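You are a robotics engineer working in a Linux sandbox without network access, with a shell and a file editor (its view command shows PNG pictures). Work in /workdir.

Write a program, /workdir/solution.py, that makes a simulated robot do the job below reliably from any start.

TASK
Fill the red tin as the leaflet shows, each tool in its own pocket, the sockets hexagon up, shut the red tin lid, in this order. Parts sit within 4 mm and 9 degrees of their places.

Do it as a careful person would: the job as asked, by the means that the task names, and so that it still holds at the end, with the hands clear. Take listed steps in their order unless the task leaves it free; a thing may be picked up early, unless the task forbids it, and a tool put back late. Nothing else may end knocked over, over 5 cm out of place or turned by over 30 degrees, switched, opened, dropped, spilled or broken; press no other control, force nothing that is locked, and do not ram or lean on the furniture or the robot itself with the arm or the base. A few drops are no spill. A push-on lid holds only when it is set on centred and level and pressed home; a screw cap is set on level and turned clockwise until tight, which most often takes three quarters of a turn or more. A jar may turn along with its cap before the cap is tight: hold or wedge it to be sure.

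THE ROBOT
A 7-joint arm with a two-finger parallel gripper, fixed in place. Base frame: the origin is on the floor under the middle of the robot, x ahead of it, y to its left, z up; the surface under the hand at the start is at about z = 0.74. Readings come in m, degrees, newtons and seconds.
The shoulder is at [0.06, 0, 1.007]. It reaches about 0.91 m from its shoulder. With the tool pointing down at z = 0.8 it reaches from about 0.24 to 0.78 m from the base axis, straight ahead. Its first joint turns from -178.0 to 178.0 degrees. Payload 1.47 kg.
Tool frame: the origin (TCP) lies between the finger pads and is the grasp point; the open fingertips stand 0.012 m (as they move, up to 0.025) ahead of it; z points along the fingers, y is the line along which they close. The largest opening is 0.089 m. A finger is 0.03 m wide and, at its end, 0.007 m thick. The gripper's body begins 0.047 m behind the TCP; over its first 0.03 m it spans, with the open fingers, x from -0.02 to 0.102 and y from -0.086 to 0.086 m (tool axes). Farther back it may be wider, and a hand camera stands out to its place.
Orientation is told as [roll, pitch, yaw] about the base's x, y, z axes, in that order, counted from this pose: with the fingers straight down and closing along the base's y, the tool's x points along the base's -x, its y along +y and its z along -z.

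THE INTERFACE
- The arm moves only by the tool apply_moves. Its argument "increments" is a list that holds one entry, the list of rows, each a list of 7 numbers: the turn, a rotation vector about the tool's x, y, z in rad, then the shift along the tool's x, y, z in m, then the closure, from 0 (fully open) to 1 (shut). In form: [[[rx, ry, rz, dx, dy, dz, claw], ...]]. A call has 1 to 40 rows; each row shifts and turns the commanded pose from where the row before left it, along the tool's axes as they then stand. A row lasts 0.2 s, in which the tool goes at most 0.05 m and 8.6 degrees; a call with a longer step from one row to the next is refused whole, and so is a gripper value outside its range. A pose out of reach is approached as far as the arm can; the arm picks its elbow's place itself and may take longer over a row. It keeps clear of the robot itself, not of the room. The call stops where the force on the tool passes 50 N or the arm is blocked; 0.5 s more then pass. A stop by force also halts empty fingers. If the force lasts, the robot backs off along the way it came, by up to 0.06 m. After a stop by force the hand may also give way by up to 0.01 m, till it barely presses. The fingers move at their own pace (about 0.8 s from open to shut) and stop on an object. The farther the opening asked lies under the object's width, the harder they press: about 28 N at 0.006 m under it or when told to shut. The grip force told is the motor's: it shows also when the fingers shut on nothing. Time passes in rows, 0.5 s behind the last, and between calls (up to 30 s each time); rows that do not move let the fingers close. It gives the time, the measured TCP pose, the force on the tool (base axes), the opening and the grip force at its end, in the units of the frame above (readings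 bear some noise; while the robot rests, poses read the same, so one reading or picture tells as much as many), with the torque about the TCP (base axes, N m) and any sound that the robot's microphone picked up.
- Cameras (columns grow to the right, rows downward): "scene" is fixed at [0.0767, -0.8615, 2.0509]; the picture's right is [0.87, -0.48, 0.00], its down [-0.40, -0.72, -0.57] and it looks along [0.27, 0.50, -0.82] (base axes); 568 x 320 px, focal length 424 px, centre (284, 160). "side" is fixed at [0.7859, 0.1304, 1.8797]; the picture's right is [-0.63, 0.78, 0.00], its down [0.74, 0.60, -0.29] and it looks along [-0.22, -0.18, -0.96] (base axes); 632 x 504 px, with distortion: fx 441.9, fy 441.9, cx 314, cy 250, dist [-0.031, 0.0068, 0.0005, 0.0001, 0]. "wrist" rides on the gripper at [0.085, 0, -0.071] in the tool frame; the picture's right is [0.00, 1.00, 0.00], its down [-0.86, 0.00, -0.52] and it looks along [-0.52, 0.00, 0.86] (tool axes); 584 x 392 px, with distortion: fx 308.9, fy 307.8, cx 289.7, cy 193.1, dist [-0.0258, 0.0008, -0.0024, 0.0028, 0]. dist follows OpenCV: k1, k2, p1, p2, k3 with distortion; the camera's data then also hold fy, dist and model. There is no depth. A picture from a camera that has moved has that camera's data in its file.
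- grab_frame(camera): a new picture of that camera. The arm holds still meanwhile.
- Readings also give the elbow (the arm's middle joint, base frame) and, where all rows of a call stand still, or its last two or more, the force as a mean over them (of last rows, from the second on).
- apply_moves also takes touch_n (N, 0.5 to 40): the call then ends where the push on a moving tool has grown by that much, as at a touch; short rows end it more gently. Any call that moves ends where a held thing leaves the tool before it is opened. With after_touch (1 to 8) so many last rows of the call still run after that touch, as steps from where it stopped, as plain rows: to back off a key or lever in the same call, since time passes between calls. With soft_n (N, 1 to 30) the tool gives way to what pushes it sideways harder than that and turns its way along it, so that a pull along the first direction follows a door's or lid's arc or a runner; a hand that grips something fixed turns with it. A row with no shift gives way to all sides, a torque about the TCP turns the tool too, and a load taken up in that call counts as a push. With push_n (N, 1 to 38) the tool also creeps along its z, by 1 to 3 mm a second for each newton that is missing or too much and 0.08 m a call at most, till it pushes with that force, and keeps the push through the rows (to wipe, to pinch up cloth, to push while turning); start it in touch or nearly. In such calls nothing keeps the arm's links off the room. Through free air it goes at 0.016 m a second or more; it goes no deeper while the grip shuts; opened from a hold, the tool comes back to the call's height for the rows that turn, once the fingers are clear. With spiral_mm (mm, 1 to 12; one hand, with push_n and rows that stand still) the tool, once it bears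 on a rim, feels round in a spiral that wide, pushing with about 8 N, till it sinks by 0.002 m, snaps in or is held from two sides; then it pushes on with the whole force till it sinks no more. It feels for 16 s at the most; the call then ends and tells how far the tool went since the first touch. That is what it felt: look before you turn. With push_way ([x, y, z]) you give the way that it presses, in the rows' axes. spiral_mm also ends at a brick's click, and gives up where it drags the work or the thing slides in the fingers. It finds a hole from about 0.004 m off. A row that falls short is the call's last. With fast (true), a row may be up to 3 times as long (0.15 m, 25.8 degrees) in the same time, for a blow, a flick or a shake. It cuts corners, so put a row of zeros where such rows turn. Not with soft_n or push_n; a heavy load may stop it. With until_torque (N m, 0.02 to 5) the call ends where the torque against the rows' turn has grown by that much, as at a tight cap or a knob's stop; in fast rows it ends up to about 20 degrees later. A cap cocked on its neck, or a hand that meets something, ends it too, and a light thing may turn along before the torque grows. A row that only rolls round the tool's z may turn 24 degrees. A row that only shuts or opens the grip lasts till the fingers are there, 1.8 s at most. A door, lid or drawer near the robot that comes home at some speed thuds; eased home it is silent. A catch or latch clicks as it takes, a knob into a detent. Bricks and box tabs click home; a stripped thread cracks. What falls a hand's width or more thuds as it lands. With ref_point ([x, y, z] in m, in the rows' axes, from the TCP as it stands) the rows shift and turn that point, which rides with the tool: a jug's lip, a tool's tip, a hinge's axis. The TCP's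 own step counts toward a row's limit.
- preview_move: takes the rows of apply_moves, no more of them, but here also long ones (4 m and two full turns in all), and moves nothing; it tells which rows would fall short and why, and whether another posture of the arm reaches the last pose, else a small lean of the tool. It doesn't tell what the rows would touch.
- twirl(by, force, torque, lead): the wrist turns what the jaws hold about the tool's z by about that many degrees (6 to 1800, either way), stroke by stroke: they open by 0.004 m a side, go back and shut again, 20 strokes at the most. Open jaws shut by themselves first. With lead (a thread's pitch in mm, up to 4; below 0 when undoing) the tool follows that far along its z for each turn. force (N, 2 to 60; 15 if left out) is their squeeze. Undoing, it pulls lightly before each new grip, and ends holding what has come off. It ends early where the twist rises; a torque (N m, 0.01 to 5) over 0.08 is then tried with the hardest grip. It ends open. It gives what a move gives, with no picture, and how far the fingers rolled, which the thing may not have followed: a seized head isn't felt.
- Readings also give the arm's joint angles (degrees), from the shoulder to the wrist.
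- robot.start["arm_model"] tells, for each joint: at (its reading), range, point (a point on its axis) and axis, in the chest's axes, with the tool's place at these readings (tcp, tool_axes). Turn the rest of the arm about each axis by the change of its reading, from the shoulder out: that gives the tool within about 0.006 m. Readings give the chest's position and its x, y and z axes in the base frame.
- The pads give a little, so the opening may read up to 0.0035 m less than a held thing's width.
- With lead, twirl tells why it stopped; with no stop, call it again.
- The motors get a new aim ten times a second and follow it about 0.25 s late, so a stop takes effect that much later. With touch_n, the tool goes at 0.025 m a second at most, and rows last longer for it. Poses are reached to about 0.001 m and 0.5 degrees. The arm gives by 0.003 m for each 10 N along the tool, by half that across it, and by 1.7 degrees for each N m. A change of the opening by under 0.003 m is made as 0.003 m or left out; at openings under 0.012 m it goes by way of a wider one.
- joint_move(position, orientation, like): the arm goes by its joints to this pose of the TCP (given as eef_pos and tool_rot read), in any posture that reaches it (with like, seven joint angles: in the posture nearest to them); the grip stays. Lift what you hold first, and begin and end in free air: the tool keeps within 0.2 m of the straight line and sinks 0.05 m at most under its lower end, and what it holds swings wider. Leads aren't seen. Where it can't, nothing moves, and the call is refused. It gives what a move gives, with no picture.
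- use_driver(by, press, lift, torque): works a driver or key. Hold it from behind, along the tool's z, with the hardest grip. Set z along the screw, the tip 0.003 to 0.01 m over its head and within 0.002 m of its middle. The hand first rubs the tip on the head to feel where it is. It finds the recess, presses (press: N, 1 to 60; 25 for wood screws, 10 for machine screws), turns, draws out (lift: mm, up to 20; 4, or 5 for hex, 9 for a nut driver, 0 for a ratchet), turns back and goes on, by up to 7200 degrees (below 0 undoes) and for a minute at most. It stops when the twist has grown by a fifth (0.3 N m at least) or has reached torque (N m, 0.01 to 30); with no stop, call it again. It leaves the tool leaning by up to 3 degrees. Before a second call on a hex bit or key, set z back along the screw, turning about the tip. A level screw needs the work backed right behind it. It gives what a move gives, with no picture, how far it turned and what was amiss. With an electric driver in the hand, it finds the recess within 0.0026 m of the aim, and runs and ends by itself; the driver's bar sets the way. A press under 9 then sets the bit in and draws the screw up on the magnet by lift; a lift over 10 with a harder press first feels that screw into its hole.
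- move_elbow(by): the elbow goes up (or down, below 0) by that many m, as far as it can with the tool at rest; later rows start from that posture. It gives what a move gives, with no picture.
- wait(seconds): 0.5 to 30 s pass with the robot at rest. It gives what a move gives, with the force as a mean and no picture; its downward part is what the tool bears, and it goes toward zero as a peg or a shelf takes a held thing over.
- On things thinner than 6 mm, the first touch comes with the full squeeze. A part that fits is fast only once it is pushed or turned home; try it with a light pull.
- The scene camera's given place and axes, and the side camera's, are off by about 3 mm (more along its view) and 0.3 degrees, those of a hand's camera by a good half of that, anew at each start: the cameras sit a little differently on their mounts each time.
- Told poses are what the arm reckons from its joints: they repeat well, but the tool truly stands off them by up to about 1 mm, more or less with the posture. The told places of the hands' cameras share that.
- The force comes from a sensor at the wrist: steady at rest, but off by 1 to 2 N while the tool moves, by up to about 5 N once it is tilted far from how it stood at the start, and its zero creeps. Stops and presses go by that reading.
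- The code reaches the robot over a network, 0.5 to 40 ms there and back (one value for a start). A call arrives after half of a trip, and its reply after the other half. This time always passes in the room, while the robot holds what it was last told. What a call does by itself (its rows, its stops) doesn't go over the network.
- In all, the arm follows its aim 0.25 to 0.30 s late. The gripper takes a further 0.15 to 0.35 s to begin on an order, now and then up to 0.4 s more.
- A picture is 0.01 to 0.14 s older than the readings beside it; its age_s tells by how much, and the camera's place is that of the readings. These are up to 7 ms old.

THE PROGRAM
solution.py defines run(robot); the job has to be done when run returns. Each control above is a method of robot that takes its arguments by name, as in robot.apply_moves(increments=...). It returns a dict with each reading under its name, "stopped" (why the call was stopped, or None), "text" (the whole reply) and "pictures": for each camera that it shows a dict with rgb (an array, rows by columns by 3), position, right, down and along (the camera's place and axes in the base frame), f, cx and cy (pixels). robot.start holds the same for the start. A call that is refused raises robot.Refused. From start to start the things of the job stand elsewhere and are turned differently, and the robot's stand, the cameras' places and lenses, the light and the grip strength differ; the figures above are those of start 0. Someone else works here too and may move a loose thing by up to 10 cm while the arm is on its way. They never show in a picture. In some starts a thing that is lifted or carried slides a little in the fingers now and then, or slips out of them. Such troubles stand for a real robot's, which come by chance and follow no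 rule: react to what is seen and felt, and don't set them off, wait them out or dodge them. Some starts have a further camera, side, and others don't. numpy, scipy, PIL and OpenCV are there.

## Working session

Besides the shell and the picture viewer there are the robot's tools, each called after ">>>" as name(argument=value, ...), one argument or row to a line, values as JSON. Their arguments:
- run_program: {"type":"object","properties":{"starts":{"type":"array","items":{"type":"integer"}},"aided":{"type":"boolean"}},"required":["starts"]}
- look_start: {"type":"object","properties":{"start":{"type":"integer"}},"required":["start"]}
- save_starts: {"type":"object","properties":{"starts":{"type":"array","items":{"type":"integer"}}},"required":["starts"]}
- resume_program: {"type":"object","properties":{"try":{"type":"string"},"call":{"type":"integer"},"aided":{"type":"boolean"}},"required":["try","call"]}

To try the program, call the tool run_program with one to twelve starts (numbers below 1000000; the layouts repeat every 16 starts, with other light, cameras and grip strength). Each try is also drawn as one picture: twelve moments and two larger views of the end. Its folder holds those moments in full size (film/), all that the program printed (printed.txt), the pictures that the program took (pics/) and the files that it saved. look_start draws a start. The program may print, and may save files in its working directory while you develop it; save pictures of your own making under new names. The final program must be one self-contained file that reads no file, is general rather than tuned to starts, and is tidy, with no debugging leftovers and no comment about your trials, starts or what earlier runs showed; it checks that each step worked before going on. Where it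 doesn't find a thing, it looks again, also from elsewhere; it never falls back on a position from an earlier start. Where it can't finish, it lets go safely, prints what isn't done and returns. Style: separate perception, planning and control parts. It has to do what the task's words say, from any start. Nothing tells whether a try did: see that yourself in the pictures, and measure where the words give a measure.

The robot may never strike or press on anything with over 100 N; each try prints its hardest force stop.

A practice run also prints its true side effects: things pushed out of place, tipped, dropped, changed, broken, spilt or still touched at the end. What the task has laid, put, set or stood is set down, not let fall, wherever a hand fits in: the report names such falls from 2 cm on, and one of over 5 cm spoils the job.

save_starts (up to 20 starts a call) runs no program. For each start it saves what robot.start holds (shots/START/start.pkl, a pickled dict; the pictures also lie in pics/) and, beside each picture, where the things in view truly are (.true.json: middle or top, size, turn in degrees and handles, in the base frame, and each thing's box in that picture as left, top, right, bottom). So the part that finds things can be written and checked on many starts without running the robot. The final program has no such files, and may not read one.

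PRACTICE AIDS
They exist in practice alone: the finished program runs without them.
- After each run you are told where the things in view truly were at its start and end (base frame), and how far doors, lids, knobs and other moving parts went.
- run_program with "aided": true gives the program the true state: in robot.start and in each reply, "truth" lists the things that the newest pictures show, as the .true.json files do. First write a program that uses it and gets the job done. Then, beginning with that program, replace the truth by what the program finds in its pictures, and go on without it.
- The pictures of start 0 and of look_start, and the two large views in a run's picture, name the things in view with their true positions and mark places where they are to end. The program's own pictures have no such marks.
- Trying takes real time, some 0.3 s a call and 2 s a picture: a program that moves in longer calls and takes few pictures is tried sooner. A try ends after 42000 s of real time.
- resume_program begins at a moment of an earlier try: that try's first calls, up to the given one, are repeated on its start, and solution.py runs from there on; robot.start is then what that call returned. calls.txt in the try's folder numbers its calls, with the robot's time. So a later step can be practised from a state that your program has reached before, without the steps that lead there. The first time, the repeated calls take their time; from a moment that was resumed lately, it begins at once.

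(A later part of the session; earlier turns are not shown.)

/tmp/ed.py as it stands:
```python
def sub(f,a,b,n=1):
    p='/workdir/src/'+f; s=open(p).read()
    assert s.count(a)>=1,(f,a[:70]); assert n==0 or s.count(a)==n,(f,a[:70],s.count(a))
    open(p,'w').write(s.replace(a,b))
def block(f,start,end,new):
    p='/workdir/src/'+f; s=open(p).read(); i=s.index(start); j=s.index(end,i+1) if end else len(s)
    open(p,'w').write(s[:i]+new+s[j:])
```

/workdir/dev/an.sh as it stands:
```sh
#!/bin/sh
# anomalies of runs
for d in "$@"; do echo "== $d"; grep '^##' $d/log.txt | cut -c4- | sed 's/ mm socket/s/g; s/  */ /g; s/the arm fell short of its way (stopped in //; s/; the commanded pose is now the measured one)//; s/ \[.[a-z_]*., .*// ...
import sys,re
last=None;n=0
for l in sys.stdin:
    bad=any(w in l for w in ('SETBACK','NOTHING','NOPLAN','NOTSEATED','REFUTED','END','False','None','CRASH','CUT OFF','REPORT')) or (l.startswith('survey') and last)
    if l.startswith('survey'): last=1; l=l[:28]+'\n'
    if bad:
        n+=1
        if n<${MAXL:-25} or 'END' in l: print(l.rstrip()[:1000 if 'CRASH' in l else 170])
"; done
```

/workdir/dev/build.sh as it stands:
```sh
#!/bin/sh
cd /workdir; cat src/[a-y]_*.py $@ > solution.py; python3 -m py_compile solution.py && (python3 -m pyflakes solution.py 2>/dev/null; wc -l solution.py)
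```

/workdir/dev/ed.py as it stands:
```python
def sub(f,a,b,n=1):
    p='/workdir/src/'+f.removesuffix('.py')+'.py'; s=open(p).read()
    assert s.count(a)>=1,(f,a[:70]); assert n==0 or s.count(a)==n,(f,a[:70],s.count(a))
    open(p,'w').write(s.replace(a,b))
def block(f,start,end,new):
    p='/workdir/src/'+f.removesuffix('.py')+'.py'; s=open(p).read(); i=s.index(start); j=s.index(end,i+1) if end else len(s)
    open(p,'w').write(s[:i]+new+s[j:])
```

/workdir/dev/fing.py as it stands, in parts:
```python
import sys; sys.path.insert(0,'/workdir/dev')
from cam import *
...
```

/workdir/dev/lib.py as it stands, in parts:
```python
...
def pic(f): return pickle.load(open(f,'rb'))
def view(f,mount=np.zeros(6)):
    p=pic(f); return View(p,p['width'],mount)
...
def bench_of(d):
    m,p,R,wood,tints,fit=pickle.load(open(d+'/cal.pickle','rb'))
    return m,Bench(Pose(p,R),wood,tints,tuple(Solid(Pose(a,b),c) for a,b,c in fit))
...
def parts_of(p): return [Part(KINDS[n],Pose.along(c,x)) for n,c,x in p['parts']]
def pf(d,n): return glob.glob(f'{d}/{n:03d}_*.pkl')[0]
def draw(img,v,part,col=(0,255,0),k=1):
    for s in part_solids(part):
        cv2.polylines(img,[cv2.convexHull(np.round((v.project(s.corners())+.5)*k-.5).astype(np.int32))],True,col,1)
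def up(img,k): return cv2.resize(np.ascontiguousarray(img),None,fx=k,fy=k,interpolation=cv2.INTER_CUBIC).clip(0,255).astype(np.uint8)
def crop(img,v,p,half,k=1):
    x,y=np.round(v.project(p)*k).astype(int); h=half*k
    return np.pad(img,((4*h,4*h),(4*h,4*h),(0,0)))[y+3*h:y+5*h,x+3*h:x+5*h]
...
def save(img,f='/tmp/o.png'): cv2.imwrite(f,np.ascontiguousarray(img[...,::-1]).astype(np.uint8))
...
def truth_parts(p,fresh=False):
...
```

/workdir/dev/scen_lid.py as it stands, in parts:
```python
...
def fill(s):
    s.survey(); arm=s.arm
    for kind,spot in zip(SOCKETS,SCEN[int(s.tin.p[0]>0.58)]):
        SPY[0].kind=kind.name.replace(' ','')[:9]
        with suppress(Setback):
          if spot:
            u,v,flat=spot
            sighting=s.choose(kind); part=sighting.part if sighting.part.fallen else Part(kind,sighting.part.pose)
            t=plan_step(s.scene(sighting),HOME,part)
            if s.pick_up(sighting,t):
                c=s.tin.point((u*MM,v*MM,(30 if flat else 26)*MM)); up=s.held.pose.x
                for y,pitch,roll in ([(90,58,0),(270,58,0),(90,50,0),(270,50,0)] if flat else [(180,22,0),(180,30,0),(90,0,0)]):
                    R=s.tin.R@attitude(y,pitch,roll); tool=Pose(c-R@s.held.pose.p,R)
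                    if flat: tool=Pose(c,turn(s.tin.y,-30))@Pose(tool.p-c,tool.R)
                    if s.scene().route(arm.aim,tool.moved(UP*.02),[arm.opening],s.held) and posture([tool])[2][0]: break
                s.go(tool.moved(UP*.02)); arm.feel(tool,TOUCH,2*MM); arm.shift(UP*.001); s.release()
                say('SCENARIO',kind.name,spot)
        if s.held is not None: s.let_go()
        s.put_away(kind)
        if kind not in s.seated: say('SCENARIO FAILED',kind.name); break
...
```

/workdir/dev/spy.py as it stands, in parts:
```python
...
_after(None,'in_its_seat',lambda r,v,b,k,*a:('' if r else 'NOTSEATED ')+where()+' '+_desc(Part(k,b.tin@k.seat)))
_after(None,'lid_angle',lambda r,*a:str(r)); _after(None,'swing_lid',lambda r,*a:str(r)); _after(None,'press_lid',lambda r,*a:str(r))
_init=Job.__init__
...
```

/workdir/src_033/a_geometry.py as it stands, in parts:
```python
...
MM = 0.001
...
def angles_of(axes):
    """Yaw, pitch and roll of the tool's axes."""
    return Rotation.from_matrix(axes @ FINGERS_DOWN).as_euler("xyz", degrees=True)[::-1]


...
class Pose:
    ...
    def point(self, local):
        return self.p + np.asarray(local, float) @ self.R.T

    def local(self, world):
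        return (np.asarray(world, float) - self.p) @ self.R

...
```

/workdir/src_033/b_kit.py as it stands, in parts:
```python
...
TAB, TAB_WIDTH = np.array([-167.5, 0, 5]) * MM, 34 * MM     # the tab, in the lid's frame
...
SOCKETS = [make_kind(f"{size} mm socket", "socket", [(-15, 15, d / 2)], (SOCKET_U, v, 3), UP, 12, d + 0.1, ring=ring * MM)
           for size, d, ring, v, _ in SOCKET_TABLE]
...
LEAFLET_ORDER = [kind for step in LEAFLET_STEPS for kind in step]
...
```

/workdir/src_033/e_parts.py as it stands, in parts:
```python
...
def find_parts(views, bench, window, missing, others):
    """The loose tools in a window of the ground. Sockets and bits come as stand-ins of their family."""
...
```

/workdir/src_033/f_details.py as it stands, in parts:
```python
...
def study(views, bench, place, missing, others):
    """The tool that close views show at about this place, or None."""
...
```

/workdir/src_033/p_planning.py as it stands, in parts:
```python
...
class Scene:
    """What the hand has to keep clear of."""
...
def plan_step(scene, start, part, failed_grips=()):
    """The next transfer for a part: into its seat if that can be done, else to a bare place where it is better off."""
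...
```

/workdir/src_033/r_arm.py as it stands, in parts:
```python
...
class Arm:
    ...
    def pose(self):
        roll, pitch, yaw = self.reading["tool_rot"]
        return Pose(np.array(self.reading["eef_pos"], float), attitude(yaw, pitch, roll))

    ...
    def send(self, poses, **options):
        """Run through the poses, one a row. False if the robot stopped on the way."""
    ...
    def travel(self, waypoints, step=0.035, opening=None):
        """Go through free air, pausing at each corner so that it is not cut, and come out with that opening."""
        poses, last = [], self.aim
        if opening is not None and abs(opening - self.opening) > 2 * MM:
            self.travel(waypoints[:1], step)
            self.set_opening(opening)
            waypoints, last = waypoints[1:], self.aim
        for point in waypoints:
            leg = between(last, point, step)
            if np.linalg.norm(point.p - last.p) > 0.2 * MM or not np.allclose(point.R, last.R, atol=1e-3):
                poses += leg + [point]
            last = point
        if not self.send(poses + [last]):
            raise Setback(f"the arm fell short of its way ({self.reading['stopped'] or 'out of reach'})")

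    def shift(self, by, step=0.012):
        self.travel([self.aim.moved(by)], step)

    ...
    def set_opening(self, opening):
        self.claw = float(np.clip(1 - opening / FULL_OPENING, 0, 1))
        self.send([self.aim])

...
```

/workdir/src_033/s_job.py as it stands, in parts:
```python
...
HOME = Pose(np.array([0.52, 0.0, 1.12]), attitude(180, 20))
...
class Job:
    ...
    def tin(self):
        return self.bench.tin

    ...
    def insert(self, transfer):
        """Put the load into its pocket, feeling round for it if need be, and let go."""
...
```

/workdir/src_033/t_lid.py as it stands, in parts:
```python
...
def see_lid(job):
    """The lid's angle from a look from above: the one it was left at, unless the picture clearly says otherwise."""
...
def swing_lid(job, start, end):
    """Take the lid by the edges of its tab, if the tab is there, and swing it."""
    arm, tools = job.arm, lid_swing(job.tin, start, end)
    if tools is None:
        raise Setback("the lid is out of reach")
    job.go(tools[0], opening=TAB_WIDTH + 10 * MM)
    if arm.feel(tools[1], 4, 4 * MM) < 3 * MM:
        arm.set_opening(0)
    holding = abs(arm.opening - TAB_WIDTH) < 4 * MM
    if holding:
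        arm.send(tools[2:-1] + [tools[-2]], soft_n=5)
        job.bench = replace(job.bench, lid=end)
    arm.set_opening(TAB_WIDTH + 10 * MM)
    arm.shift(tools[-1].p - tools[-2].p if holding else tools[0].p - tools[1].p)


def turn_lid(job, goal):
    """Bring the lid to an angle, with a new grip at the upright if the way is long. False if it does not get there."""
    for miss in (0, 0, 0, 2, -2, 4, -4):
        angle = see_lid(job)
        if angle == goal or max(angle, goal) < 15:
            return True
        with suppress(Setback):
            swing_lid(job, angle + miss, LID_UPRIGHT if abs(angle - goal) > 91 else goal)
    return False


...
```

```bash
cd /workdir && cat > /tmp/e3.py <<'EOF'
import sys; sys.path.insert(0,'/workdir/dev')
from ed import *
sub('r_arm','''        if not self.send(poses + [last]):
            raise''','''        arrived = self.send(poses + [last])
        if not arrived and not self.reading["stopped"] and np.linalg.norm(self.aim.p - last.p) < 15 * MM:
            arrived = self.send([last, last])       # it has only drifted over a long way
        if not arrived:
            raise''')
sub('t_lid','''    arm.set_opening(TAB_WIDTH + 10 * MM)
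    arm.shift(''','''    arm.set_opening(TAB_WIDTH + 10 * MM)
    arm.aim = arm.pose          # the arm has given way to the lid's arc
    arm.shift(''')
sub('t_lid','''        angle = see_lid(job)
        if angle == goal or max(angle, goal) < 15:
            return True
        with suppress(Setback):
            swing_lid(''','''        with suppress(Setback):
            angle = see_lid(job)
            if angle == goal or max(angle, goal) < 15:
                return True
            swing_lid(''')
EOF
python3 /tmp/e3.py; cat > dev/t_b3.py <<'EOF'
from lib import *
d='runs/034_start154'
m,b=bench_of(d); tin=b.tin
ns=(240,241,242); vs=[view(pf(d,n),m) for n in ns]; p=pic(pf(d,242)); parts=parts_of(p)
tp=truth_parts(p)[SOCKETS[7]]; print('true',tin.local(tp.pose.p)*1e3,tp.pose.x)
place=tin.point((.067,.098,0)); others=[q for q in parts if np.linalg.norm((q.pose.p-place)[:2])>0.012]
for missing in (LEAFLET_ORDER[7:],SOCKETS[7:]):
    for x in find_parts(vs,b,tin.local(place)[:2,None]+(-.016,.016),missing,others): print('  ',x.part.kind.name,tin.local(x.part.pose.p)*1e3,x.part.pose.x,round(x.score),round(x.quality,2))
    s=study(vs,b,place,missing,others); print(s and (s.part.kind.name,tin.local(s.part.pose.p)*1e3,s.part.pose.x,s.rings))
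for part in (s.part,tp):
    t=plan_step(Scene(tin,others,b.fittings),HOME,part); print(t and (angles_of(t.pick.R).round(),t.width,t.opening,t.to_seat))
tiles=[]
for v in vs:
    img=up(v.picture['rgb'],3); draw(img,v,s.part,k=3); tiles.append(crop(img,v,tp.pose.p,60,3))
save(np.hstack(tiles))
EOF
python3 dev/t_b3.py
```

```text
true [71.24 99.81 16.98] [0.59 0.05 0.81]
   red bit [69.   98.75 15.  ] [0. 0. 1.] 22 0.81
('red bit', array([69.  , 98.69, 15.  ]), array([0., 0., 1.]), [])
NoneTraceback (most recent call last):
  File "/workdir/dev/t_b3.py", line 10, in <module>
    for part in (s.part,tp):
                 ^^^^^^
AttributeError: 'NoneType' object has no attribute 'part'
```

View /tmp/o.png

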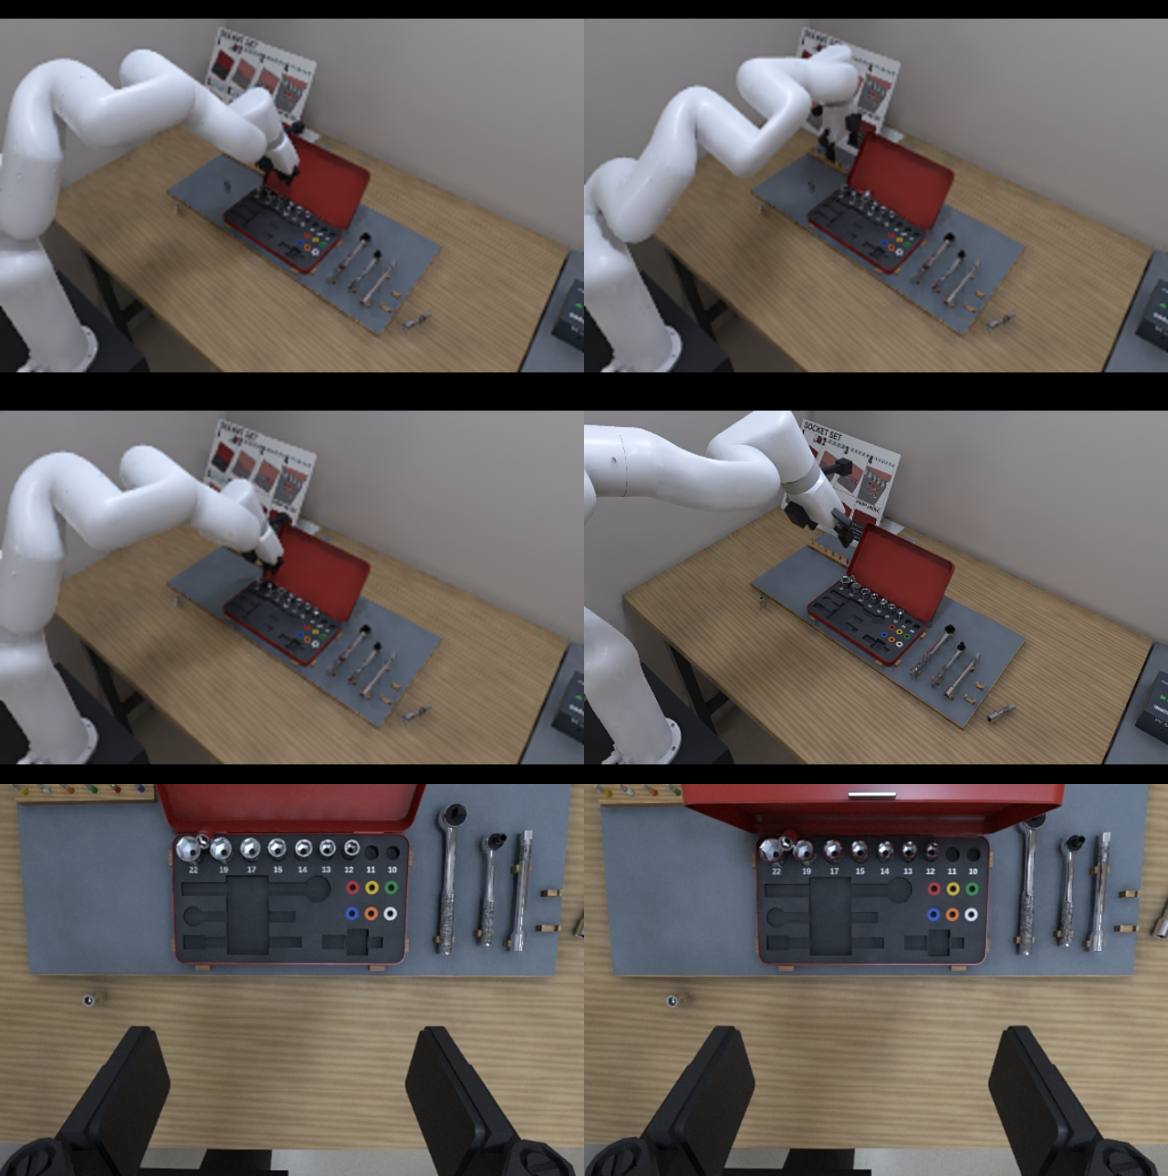

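```bash
cd /workdir && rm -f runs/034*/*.pkl && dev/build.sh dev/spy.py && rm -rf src_035 && cp -r src src_035
```

```text
2218 solution.py
```

>>> run_program(
  starts=[168,169,170,171,172,173,174,175],
)

```text
start 168: the program ran to its end; ended at 1874 s after 950 calls; force stops 0; side effects: none; picture: runs/035_start168/film.png
truly, at the start (base frame, m): twenty-two millimetre chrome socket middle [0.653, 0.114, 0.767], turned -158.0 degrees; nineteen millimetre chrome socket middle [0.421, -0.292, 0.755], turned 82.0 degrees; seventeen millimetre chrome socket middle [0.408, -0.117, 0.755], turned 29.0 degrees; fifteen millimetre chrome socket middle [0.619, -0.023, 0.767], turned -90.0 degrees; fourteen millimetre chrome socket middle [0.491, 0.153, 0.755], turned 25.0 degrees; thirteen millimetre chrome socket middle [0.443, -0.227, 0.755], turned -55.0 degrees; twelve millimetre chrome socket middle [0.734, 0.004, 0.767], turned 149.0 degrees; eleven millimetre chrome socket middle [0.58, -0.049, 0.767], turned -176.0 degrees; ten millimetre chrome socket middle [0.499, 0.035, 0.767], turned -90.0 degrees; yellow hex bit middle [0.692, 0.103, 0.769], turned -90.0 degrees; orange square bit middle [0.692, 0.043, 0.769], turned -90.0 degrees; white triangle bit middle [0.692, 0.073, 0.769], turned -90.0 degrees; large knurled ratchet middle [0.607, -0.412, 0.766], turned -2.0 degrees; small knurled ratchet middle [0.569, -0.484, 0.772], turned 0.0 degrees; long chrome extension middle [0.567, -0.527, 0.765], turned 0.0 degrees; short chrome extension middle [0.447, -0.609, 0.747], turned 168.0 degrees
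truly, at the end (base frame, m): twenty-two millimetre chrome socket middle [0.613, -0.112, 0.772], turned -109.0 degrees; nineteen millimetre chrome socket middle [0.613, -0.15, 0.772], turned 82.0 degrees; seventeen millimetre chrome socket middle [0.613, -0.185, 0.772], turned -101.0 degrees; fifteen millimetre chrome socket middle [0.613, -0.216, 0.772], turned -75.0 degrees; fourteen millimetre chrome socket middle [0.613, -0.248, 0.772], turned 20.0 degrees; thirteen millimetre chrome socket middle [0.613, -0.277, 0.772], turned -56.0 degrees; twelve millimetre chrome socket middle [0.613, -0.305, 0.772], turned 163.0 degrees; eleven millimetre chrome socket middle [0.613, -0.333, 0.772], turned 169.0 degrees; ten millimetre chrome socket middle [0.614, -0.358, 0.772], turned -90.0 degrees; large knurled ratchet middle [0.57, -0.189, 0.775], turned -90.0 degrees; small knurled ratchet middle [0.536, -0.169, 0.776], turned 90.0 degrees; long chrome extension middle [0.502, -0.172, 0.769], turned -90.0 degrees; short chrome extension middle [0.503, -0.311, 0.769], turned -90.0 degrees; red tin lid middle [0.555, -0.232, 0.791], turned to -0.0 degrees (shut 0.0, open 130.0); red tin middle [0.555, -0.232, 0.762], turned -90.0 degrees; grey work board middle [0.617, -0.232, 0.752], turned -90.0 degrees
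truly, parts that move: red tin lid turns from 0 (shut) to 130 (open) degrees: 130 at the start, -0 to 130 on the way, -0 at the end

start 169: the program ran to its end; ended at 1312 s after 702 calls; force stops 0; side effects: none; picture: runs/035_start169/film.png
truly, at the start (base frame, m): twenty-two millimetre chrome socket middle [0.726, 0.247, 0.755], turned 123.0 degrees; nineteen millimetre chrome socket middle [0.534, 0.144, 0.767], turned -84.0 degrees; seventeen millimetre chrome socket middle [0.559, 0.193, 0.767], turned -90.0 degrees; fifteen millimetre chrome socket middle [0.626, 0.039, 0.767], turned -102.0 degrees; fourteen millimetre chrome socket middle [0.458, 0.249, 0.755], turned 169.0 degrees; thirteen millimetre chrome socket middle [0.411, 0.107, 0.755], turned -35.0 degrees; twelve millimetre chrome socket middle [0.583, 0.237, 0.755], turned 147.0 degrees; eleven millimetre chrome socket middle [0.661, 0.084, 0.767], turned -19.0 degrees; ten millimetre chrome socket middle [0.463, 0.286, 0.755], turned -146.0 degrees; yellow hex bit middle [0.692, 0.203, 0.769], turned -90.0 degrees; green star bit middle [0.692, 0.113, 0.769], turned -90.0 degrees; orange square bit middle [0.692, 0.143, 0.769], turned -90.0 degrees; white triangle bit middle [0.692, 0.173, 0.769], turned -90.0 degrees; large knurled ratchet middle [0.581, -0.332, 0.771], turned 0.0 degrees; small knurled ratchet middle [0.569, -0.384, 0.772], turned 0.0 degrees; long chrome extension middle [0.567, -0.427, 0.765], turned 0.0 degrees
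truly, at the end (base frame, m): twenty-two millimetre chrome socket middle [0.614, -0.012, 0.772], turned 123.0 degrees; nineteen millimetre chrome socket middle [0.614, -0.05, 0.772], turned -84.0 degrees; seventeen millimetre chrome socket middle [0.613, -0.085, 0.772], turned -90.0 degrees; fifteen millimetre chrome socket middle [0.613, -0.117, 0.772], turned -117.0 degrees; fourteen millimetre chrome socket middle [0.613, -0.148, 0.772], turned 169.0 degrees; thirteen millimetre chrome socket middle [0.613, -0.176, 0.772], turned -35.0 degrees; twelve millimetre chrome socket middle [0.613, -0.205, 0.772], turned 147.0 degrees; eleven millimetre chrome socket middle [0.613, -0.232, 0.772], turned -94.0 degrees; ten millimetre chrome socket middle [0.612, -0.259, 0.772], turned -161.0 degrees; yellow hex bit middle [0.571, -0.234, 0.774], turned -90.0 degrees; green star bit middle [0.571, -0.257, 0.774], turned -91.0 degrees; orange square bit middle [0.539, -0.234, 0.774], turned -90.0 degrees; white triangle bit middle [0.539, -0.258, 0.774], turned -90.0 degrees; large knurled ratchet middle [0.57, -0.089, 0.775], turned -90.0 degrees; small knurled ratchet middle [0.536, -0.068, 0.776], turned 90.0 degrees; long chrome extension middle [0.504, -0.072, 0.769], turned -90.0 degrees

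start 170: the program ran to its end; ended at 1248 s after 661 calls; force stops 0; side effects: none; picture: runs/035_start170/film.png
truly, at the start (base frame, m): twenty-two millimetre chrome socket middle [0.782, 0.161, 0.767], turned 140.0 degrees; nineteen millimetre chrome socket middle [0.508, 0.071, 0.767], turned 72.0 degrees; seventeen millimetre chrome socket middle [0.609, 0.193, 0.767], turned -90.0 degrees; fifteen millimetre chrome socket middle [0.786, 0.077, 0.767], turned -44.0 degrees; fourteen millimetre chrome socket middle [0.547, 0.241, 0.755], turned 107.0 degrees; thirteen millimetre chrome socket middle [0.597, 0.043, 0.767], turned 118.0 degrees; twelve millimetre chrome socket middle [0.707, 0.165, 0.767], turned 88.0 degrees; eleven millimetre chrome socket middle [0.62, 0.084, 0.767], turned 5.0 degrees; ten millimetre chrome socket middle [0.476, 0.133, 0.755], turned -29.0 degrees; red cross bit middle [0.742, 0.083, 0.769], turned -90.0 degrees; yellow hex bit middle [0.742, 0.203, 0.769], turned -90.0 degrees; green star bit middle [0.742, 0.113, 0.769], turned -90.0 degrees; blue flat bit middle [0.742, 0.053, 0.769], turned -90.0 degrees; orange square bit middle [0.742, 0.143, 0.769], turned -90.0 degrees; white triangle bit middle [0.742, 0.173, 0.769], turned -90.0 degrees; large knurled ratchet middle [0.631, -0.332, 0.771], turned 0.0 degrees
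truly, at the end (base frame, m): twenty-two millimetre chrome socket middle [0.663, -0.012, 0.772], turned 140.0 degrees; nineteen millimetre chrome socket middle [0.663, -0.05, 0.772], turned 71.0 degrees; seventeen millimetre chrome socket middle [0.663, -0.085, 0.772], turned -90.0 degrees; fifteen millimetre chrome socket middle [0.663, -0.117, 0.772], turned -74.0 degrees; fourteen millimetre chrome socket middle [0.664, -0.147, 0.772], turned 107.0 degrees; thirteen millimetre chrome socket middle [0.663, -0.177, 0.772], turned 132.0 degrees; twelve millimetre chrome socket middle [0.663, -0.205, 0.772], turned 178.0 degrees; eleven millimetre chrome socket middle [0.664, -0.232, 0.772], turned 4.0 degrees; ten millimetre chrome socket middle [0.662, -0.258, 0.772], turned -29.0 degrees; large knurled ratchet middle [0.62, -0.089, 0.775], turned -90.0 degrees; small knurled ratchet middle [0.586, -0.068, 0.776], turned 90.0 degrees; long chrome extension middle [0.553, -0.073, 0.769], turned -90.0 degrees; short chrome extension middle [0.552, -0.211, 0.769], turned -91.0 degrees; red tin lid middle [0.605, -0.132, 0.791], turned to -0.0 degrees (shut 0.0, open 130.0); red tin middle [0.605, -0.132, 0.762], turned -90.0 degrees; grey work board middle [0.667, -0.132, 0.752], turned -90.0 degrees
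truly, parts that move: red tin lid turns from 0 (shut) to 130 (open) degrees: 130 at the start, -0 to 130 on the way, -0 at the end

start 171: the program ran to its end; ended at 1291 s after 682 calls; force stops 0; side effects: none; picture: runs/035_start171/film.png
truly, at the start (base frame, m): twenty-two millimetre chrome socket middle [0.793, 0.207, 0.767], turned -36.0 degrees; nineteen millimetre chrome socket middle [0.509, 0.107, 0.767], turned 159.0 degrees; seventeen millimetre chrome socket middle [0.609, 0.193, 0.767], turned -90.0 degrees; fifteen millimetre chrome socket middle [0.669, 0.077, 0.767], turned -90.0 degrees; fourteen millimetre chrome socket middle [0.55, 0.249, 0.755], turned -126.0 degrees; thirteen millimetre chrome socket middle [0.598, 0.26, 0.749], turned 177.0 degrees; twelve millimetre chrome socket middle [0.682, 0.212, 0.767], turned 92.0 degrees; eleven millimetre chrome socket middle [0.804, 0.052, 0.767], turned -5.0 degrees; ten millimetre chrome socket middle [0.532, 0.164, 0.767], turned -58.0 degrees; red cross bit middle [0.742, 0.083, 0.769], turned -90.0 degrees; yellow hex bit middle [0.742, 0.203, 0.769], turned -90.0 degrees; green star bit middle [0.742, 0.113, 0.769], turned -90.0 degrees; blue flat bit middle [0.742, 0.053, 0.769], turned -90.0 degrees; orange square bit middle [0.742, 0.143, 0.769], turned -90.0 degrees; white triangle bit middle [0.742, 0.173, 0.769], turned -90.0 degrees; large knurled ratchet middle [0.631, -0.332, 0.771], turned 0.0 degrees
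truly, at the end (base frame, m): twenty-two millimetre chrome socket middle [0.663, -0.012, 0.772], turned -37.0 degrees; nineteen millimetre chrome socket middle [0.663, -0.049, 0.772], turned 159.0 degrees; seventeen millimetre chrome socket middle [0.664, -0.084, 0.772], turned -90.0 degrees; fifteen millimetre chrome socket middle [0.663, -0.117, 0.772], turned -90.0 degrees; fourteen millimetre chrome socket middle [0.664, -0.147, 0.772], turned -125.0 degrees; thirteen millimetre chrome socket middle [0.663, -0.177, 0.772], turned 1.0 degrees; twelve millimetre chrome socket middle [0.663, -0.204, 0.772], turned 92.0 degrees; eleven millimetre chrome socket middle [0.663, -0.231, 0.772], turned -5.0 degrees; ten millimetre chrome socket middle [0.663, -0.258, 0.772], turned -58.0 degrees; yellow hex bit middle [0.621, -0.233, 0.774], turned -91.0 degrees; blue flat bit middle [0.589, -0.21, 0.774], turned -90.0 degrees; orange square bit middle [0.589, -0.233, 0.774], turned -90.0 degrees; white triangle bit middle [0.589, -0.258, 0.774], turned -90.0 degrees; large knurled ratchet middle [0.62, -0.088, 0.775], turned -90.0 degrees; small knurled ratchet middle [0.584, -0.068, 0.776], turned 90.0 degrees; long chrome extension middle [0.554, -0.072, 0.769], turned -90.0 degrees

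start 172: the program ran to its end; ended at 1212 s after 644 calls; force stops 0; side effects: none; picture: runs/035_start172/film.png
truly, at the start (base frame, m): twenty-two millimetre chrome socket middle [0.74, 0.277, 0.767], turned 140.0 degrees; nineteen millimetre chrome socket middle [0.439, 0.141, 0.759], turned 144.0 degrees; seventeen millimetre chrome socket middle [0.562, 0.268, 0.767], turned -73.0 degrees; fifteen millimetre chrome socket middle [0.632, 0.139, 0.767], turned 17.0 degrees; fourteen millimetre chrome socket middle [0.428, 0.266, 0.755], turned 169.0 degrees; thirteen millimetre chrome socket middle [0.42, 0.214, 0.755], turned -71.0 degrees; twelve millimetre chrome socket middle [0.604, 0.275, 0.767], turned -156.0 degrees; eleven millimetre chrome socket middle [0.571, 0.146, 0.767], turned 168.0 degrees; ten millimetre chrome socket middle [0.445, 0.321, 0.755], turned -65.0 degrees; red cross bit middle [0.692, 0.133, 0.769], turned -90.0 degrees; yellow hex bit middle [0.692, 0.253, 0.769], turned -90.0 degrees; green star bit middle [0.692, 0.163, 0.769], turned -90.0 degrees; blue flat bit middle [0.692, 0.103, 0.769], turned -90.0 degrees; orange square bit middle [0.692, 0.193, 0.769], turned -90.0 degrees; white triangle bit middle [0.692, 0.223, 0.769], turned -90.0 degrees; large knurled ratchet middle [0.58, -0.282, 0.771], turned 0.0 degrees
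truly, at the end (base frame, m): twenty-two millimetre chrome socket middle [0.613, 0.039, 0.772], turned 140.0 degrees; nineteen millimetre chrome socket middle [0.613, 0.0, 0.772], turned 43.0 degrees; seventeen millimetre chrome socket middle [0.613, -0.035, 0.772], turned -14.0 degrees; fifteen millimetre chrome socket middle [0.613, -0.067, 0.772], turned 17.0 degrees; fourteen millimetre chrome socket middle [0.614, -0.098, 0.772], turned 169.0 degrees; thirteen millimetre chrome socket middle [0.614, -0.127, 0.772], turned -71.0 degrees; twelve millimetre chrome socket middle [0.613, -0.155, 0.772], turned -156.0 degrees; eleven millimetre chrome socket middle [0.613, -0.183, 0.772], turned 169.0 degrees; ten millimetre chrome socket middle [0.613, -0.208, 0.772], turned -65.0 degrees; large knurled ratchet middle [0.57, -0.039, 0.775], turned -90.0 degrees; small knurled ratchet middle [0.535, -0.018, 0.776], turned 90.0 degrees; long chrome extension middle [0.504, -0.023, 0.769], turned -90.0 degrees; red tin lid middle [0.555, -0.082, 0.791], turned to -0.0 degrees (shut 0.0, open 130.0); red tin middle [0.555, -0.082, 0.762], turned -90.0 degrees; grey work board middle [0.617, -0.082, 0.752], turned -90.0 degrees
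truly, parts that move: red tin lid turns from 0 (shut) to 130 (open) degrees: 130 at the start, -0 to 130 on the way, -0 at the end

start 173: the program ran to its end; ended at 1268 s after 669 calls; force stops 0; side effects: none; picture: runs/035_start173/film.png
truly, at the start (base frame, m): twenty-two millimetre chrome socket middle [0.659, 0.1, 0.767], turned 10.0 degrees; nineteen millimetre chrome socket middle [0.406, 0.101, 0.755], turned -132.0 degrees; seventeen millimetre chrome socket middle [0.539, 0.19, 0.767], turned -64.0 degrees; fifteen millimetre chrome socket middle [0.74, 0.073, 0.767], turned -91.0 degrees; fourteen millimetre chrome socket middle [0.487, 0.156, 0.767], turned -51.0 degrees; thirteen millimetre chrome socket middle [0.423, -0.045, 0.755], turned -107.0 degrees; twelve millimetre chrome socket middle [0.756, 0.257, 0.749], turned 179.0 degrees; eleven millimetre chrome socket middle [0.559, 0.077, 0.767], turned -90.0 degrees; ten millimetre chrome socket middle [0.433, 0.202, 0.755], turned -50.0 degrees; red cross bit middle [0.692, 0.083, 0.769], turned -90.0 degrees; yellow hex bit middle [0.692, 0.203, 0.769], turned -90.0 degrees; green star bit middle [0.692, 0.113, 0.769], turned -90.0 degrees; blue flat bit middle [0.692, 0.053, 0.769], turned -90.0 degrees; orange square bit middle [0.692, 0.143, 0.769], turned -90.0 degrees; white triangle bit middle [0.692, 0.173, 0.769], turned -90.0 degrees; large knurled ratchet middle [0.58, -0.332, 0.771], turned 0.0 degrees
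truly, at the end (base frame, m): twenty-two millimetre chrome socket middle [0.614, -0.013, 0.772], turned 55.0 degrees; nineteen millimetre chrome socket middle [0.614, -0.05, 0.772], turned -132.0 degrees; seventeen millimetre chrome socket middle [0.613, -0.085, 0.772], turned -64.0 degrees; fifteen millimetre chrome socket middle [0.613, -0.118, 0.772], turned -90.0 degrees; fourteen millimetre chrome socket middle [0.613, -0.147, 0.772], turned -51.0 degrees; thirteen millimetre chrome socket middle [0.612, -0.177, 0.772], turned -107.0 degrees; twelve millimetre chrome socket middle [0.613, -0.205, 0.772], turned -29.0 degrees; eleven millimetre chrome socket middle [0.613, -0.232, 0.772], turned -90.0 degrees; ten millimetre chrome socket middle [0.612, -0.258, 0.772], turned -64.0 degrees; red cross bit middle [0.571, -0.21, 0.774], turned -91.0 degrees; yellow hex bit middle [0.571, -0.234, 0.774], turned -90.0 degrees; blue flat bit middle [0.539, -0.21, 0.774], turned -90.0 degrees; orange square bit middle [0.539, -0.234, 0.774], turned -90.0 degrees; white triangle bit middle [0.539, -0.258, 0.774], turned -90.0 degrees; large knurled ratchet middle [0.57, -0.089, 0.775], turned -90.0 degrees; small knurled ratchet middle [0.535, -0.069, 0.776], turned 90.0 degrees

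start 174: the program ran to its end; ended at 1495 s after 770 calls; force stops 0; side effects: none; picture: runs/035_start174/film.png
truly, at the start (base frame, m): twenty-two millimetre chrome socket middle [0.65, 0.076, 0.767], turned 156.0 degrees; nineteen millimetre chrome socket middle [0.423, -0.025, 0.755], turned 73.0 degrees; seventeen millimetre chrome socket middle [0.459, 0.05, 0.767], turned 26.0 degrees; fifteen millimetre chrome socket middle [0.745, 0.045, 0.767], turned -85.0 degrees; fourteen millimetre chrome socket middle [0.49, 0.22, 0.755], turned -165.0 degrees; thirteen millimetre chrome socket middle [0.417, -0.071, 0.755], turned -41.0 degrees; twelve millimetre chrome socket middle [0.745, 0.114, 0.767], turned -98.0 degrees; eleven millimetre chrome socket middle [0.596, 0.037, 0.767], turned -58.0 degrees; ten millimetre chrome socket middle [0.441, 0.214, 0.755], turned 124.0 degrees; yellow hex bit middle [0.692, 0.153, 0.769], turned -90.0 degrees; orange square bit middle [0.692, 0.093, 0.769], turned -90.0 degrees; white triangle bit middle [0.692, 0.123, 0.769], turned -90.0 degrees; large knurled ratchet middle [0.58, -0.382, 0.771], turned 0.0 degrees; small knurled ratchet middle [0.569, -0.434, 0.772], turned 0.0 degrees; long chrome extension middle [0.567, -0.477, 0.765], turned 0.0 degrees; short chrome extension middle [0.484, -0.541, 0.758], turned 88.0 degrees
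truly, at the end (base frame, m): twenty-two millimetre chrome socket middle [0.613, -0.063, 0.772], turned -174.0 degrees; nineteen millimetre chrome socket middle [0.613, -0.1, 0.772], turned 74.0 degrees; seventeen millimetre chrome socket middle [0.613, -0.135, 0.772], turned 24.0 degrees; fifteen millimetre chrome socket middle [0.614, -0.167, 0.772], turned -82.0 degrees; fourteen millimetre chrome socket middle [0.614, -0.198, 0.772], turned -135.0 degrees; thirteen millimetre chrome socket middle [0.613, -0.227, 0.772], turned -41.0 degrees; twelve millimetre chrome socket middle [0.613, -0.254, 0.772], turned -98.0 degrees; eleven millimetre chrome socket middle [0.612, -0.282, 0.772], turned -59.0 degrees; ten millimetre chrome socket middle [0.613, -0.308, 0.772], turned 109.0 degrees; large knurled ratchet middle [0.57, -0.139, 0.775], turned -90.0 degrees; small knurled ratchet middle [0.536, -0.119, 0.776], turned 90.0 degrees; long chrome extension middle [0.504, -0.123, 0.769], turned -90.0 degrees; short chrome extension middle [0.503, -0.262, 0.769], turned -90.0 degrees; red tin lid middle [0.555, -0.182, 0.791], turned to -0.0 degrees (shut 0.0, open 130.0); red tin middle [0.555, -0.182, 0.762], turned -90.0 degrees; grey work board middle [0.617, -0.182, 0.752], turned -90.0 degrees
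truly, parts that move: red tin lid turns from 0 (shut) to 130 (open) degrees: 130 at the start, -0 to 130 on the way, -0 at the end

start 175: the program ran to its end; ended at 1910 s after 972 calls; force stops 0; side effects: none; picture: runs/035_start175/film.png
truly, at the start (base frame, m): twenty-two millimetre chrome socket middle [0.743, 0.266, 0.767], turned -15.0 degrees; nineteen millimetre chrome socket middle [0.463, 0.093, 0.767], turned -78.0 degrees; seventeen millimetre chrome socket middle [0.438, 0.051, 0.755], turned -94.0 degrees; fifteen millimetre chrome socket middle [0.6, 0.111, 0.767], turned -54.0 degrees; fourteen millimetre chrome socket middle [0.477, 0.32, 0.755], turned 10.0 degrees; thirteen millimetre chrome socket middle [0.436, 0.149, 0.755], turned -60.0 degrees; twelve millimetre chrome socket middle [0.591, 0.29, 0.755], turned -35.0 degrees; eleven millimetre chrome socket middle [0.757, 0.093, 0.767], turned 74.0 degrees; ten millimetre chrome socket middle [0.491, 0.26, 0.767], turned -4.0 degrees; red cross bit middle [0.692, 0.133, 0.769], turned -90.0 degrees; yellow hex bit middle [0.692, 0.253, 0.769], turned -90.0 degrees; green star bit middle [0.692, 0.163, 0.769], turned -90.0 degrees; blue flat bit middle [0.692, 0.103, 0.769], turned -90.0 degrees; orange square bit middle [0.692, 0.193, 0.769], turned -90.0 degrees; white triangle bit middle [0.692, 0.223, 0.769], turned -90.0 degrees; large knurled ratchet middle [0.581, -0.282, 0.771], turned 0.0 degrees
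truly, at the end (base frame, m): twenty-two millimetre chrome socket middle [0.613, 0.038, 0.772], turned 26.0 degrees; nineteen millimetre chrome socket middle [0.614, 0.0, 0.772], turned -139.0 degrees; seventeen millimetre chrome socket middle [0.614, -0.034, 0.772], turned -155.0 degrees; fifteen millimetre chrome socket middle [0.613, -0.067, 0.772], turned -41.0 degrees; fourteen millimetre chrome socket middle [0.613, -0.097, 0.772], turned 10.0 degrees; thirteen millimetre chrome socket middle [0.614, -0.127, 0.772], turned -60.0 degrees; twelve millimetre chrome socket middle [0.613, -0.155, 0.772], turned 149.0 degrees; eleven millimetre chrome socket middle [0.613, -0.181, 0.772], turned -121.0 degrees; ten millimetre chrome socket middle [0.613, -0.208, 0.772], turned -3.0 degrees; large knurled ratchet middle [0.57, -0.038, 0.775], turned -90.0 degrees; small knurled ratchet middle [0.535, -0.018, 0.776], turned 90.0 degrees; long chrome extension middle [0.504, -0.023, 0.769], turned -90.0 degrees; short chrome extension middle [0.504, -0.161, 0.769], turned -90.0 degrees; red tin lid middle [0.555, -0.082, 0.791], turned to -0.0 degrees (shut 0.0, open 130.0); red tin middle [0.555, -0.082, 0.762], turned -90.0 degrees; grey work board middle [0.617, -0.082, 0.752], turned -90.0 degrees
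truly, parts that move: red tin lid turns from 0 (shut) to 130 (open) degrees: 130 at the start, -0 to 130 on the way, -0 at the end
```

```bash
cd /workdir && MAXL=16 dev/an.sh runs/035*; cat > dev/ends.py <<'EOF'
import glob,sys,cv2,numpy as np
t=[]
for d in sorted(glob.glob('/workdir/runs/%s_start*'%sys.argv[1])):
    x=cv2.imread(sorted(glob.glob(d+'/film/*'))[-1]); x=cv2.resize(x[20:380,110:590],(400,300)); cv2.putText(x,d[-3:],(4,22),0,.7,(0,255,255),2); t.append(x)
while len(t)%3: t.append(0*t[0])
cv2.imwrite('/tmp/o.png',np.vstack([np.hstack(t[i:i+3]) for i in range(0,len(t),3)]))
EOF
python3 dev/ends.py 035; grep -h press_lid runs/035*/log.txt | tr '\n' ' '
```

```text
== runs/035_start168
SETBACK 17mmsocke row 5: the held thing left the tool call 167 pic 60
survey 17 loose, 17 missing,
SETBACK 17mmsocke row 5: the held thing left the tool call 307 pic 107
survey 17 loose, 17 missing,
swing_lid None
swing_lid None
END 950 calls 267 pics 1873.6 s
== runs/035_start169
confirm REFUTED 13s [-144.6 238.4 -14.3] ax [0.0, 0.0, 1.0] 16.6/0.2
SETBACK 13mmsocke the tool is no longer where it was seen call 216 pic 69
study 3 views NOTHING at [-144.6 238.4 -14.3]
survey 14 loose, 14 missing,
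swing_lid None
swing_lid None
END 702 calls 192 pics 1311.5 s
== runs/035_start170
swing_lid None
swing_lid None
END 661 calls 170 pics 1248.0 s
== runs/035_start171
swing_lid None
swing_lid None
END 682 calls 174 pics 1290.7 s
== runs/035_start172
swing_lid None
swing_lid None
END 644 calls 170 pics 1212.4 s
== runs/035_start173
swing_lid None
swing_lid None
END 669 calls 175 pics 1267.8 s
== runs/035_start174
SETBACK 17mmsocke row 5: the held thing left the tool call 183 pic 63
survey 17 loose, 17 missing,
swing_lid None
swing_lid None
END 770 calls 208 pics 1495.0 s
== runs/035_start175
SETBACK 22mmsocke row 8: the held thing left the tool call 123 pic 49
survey 19 loose, 19 missing,
SETBACK 22mmsocke the fingers did not close on the tool as they should call 229 pic 92
confirm REFUTED 15s [44.4 193.1 -2.3] ax [0.0, 0.0, 1.0] 19.0/0.2
SETBACK 15mmsocke the tool is no longer where it was seen call 349 pic 118
study 3 views NOTHING at [44.4 193.1 -2.3]
survey 16 loose, 16 missing,
SETBACK 12mmsocke row 5: the held thing left the tool call 477 pic 152
survey 13 loose, 13 missing,
swing_lid None
swing_lid None
END 972 calls 279 pics 1910.1 s
## press_lid True  ## press_lid True  ## press_lid True  ## press_lid True  ## press_lid True  ## press_lid True  ## press_lid True  ## press_lid True  
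```

View /tmp/o.png

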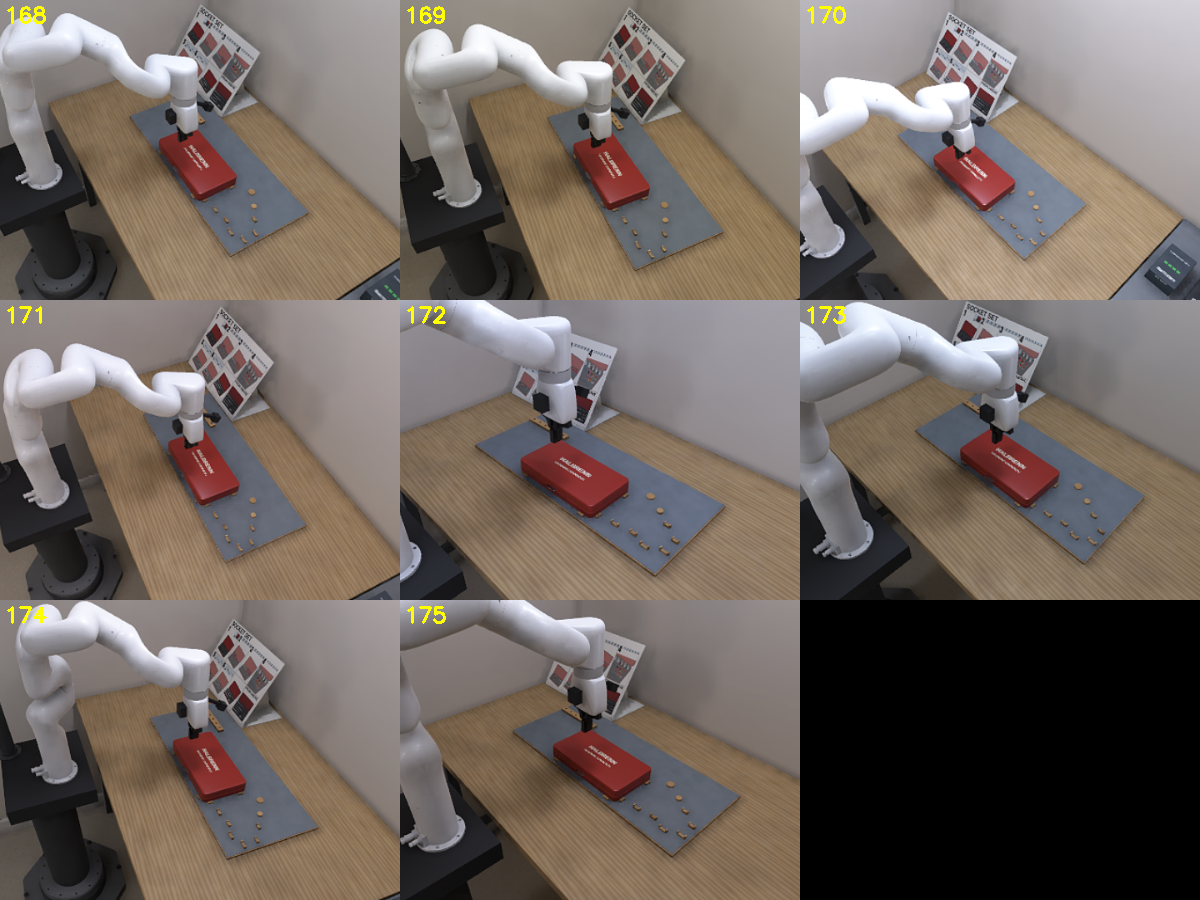

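```bash
cd /workdir && sed -i "s/ _after(None,'swing_lid',lambda r,\*a:str(r));//" dev/spy.py && dev/build.sh dev/spy.py && rm -f runs/029*/*.pkl runs/030*/*.pkl
```

```text
2218 solution.py
```

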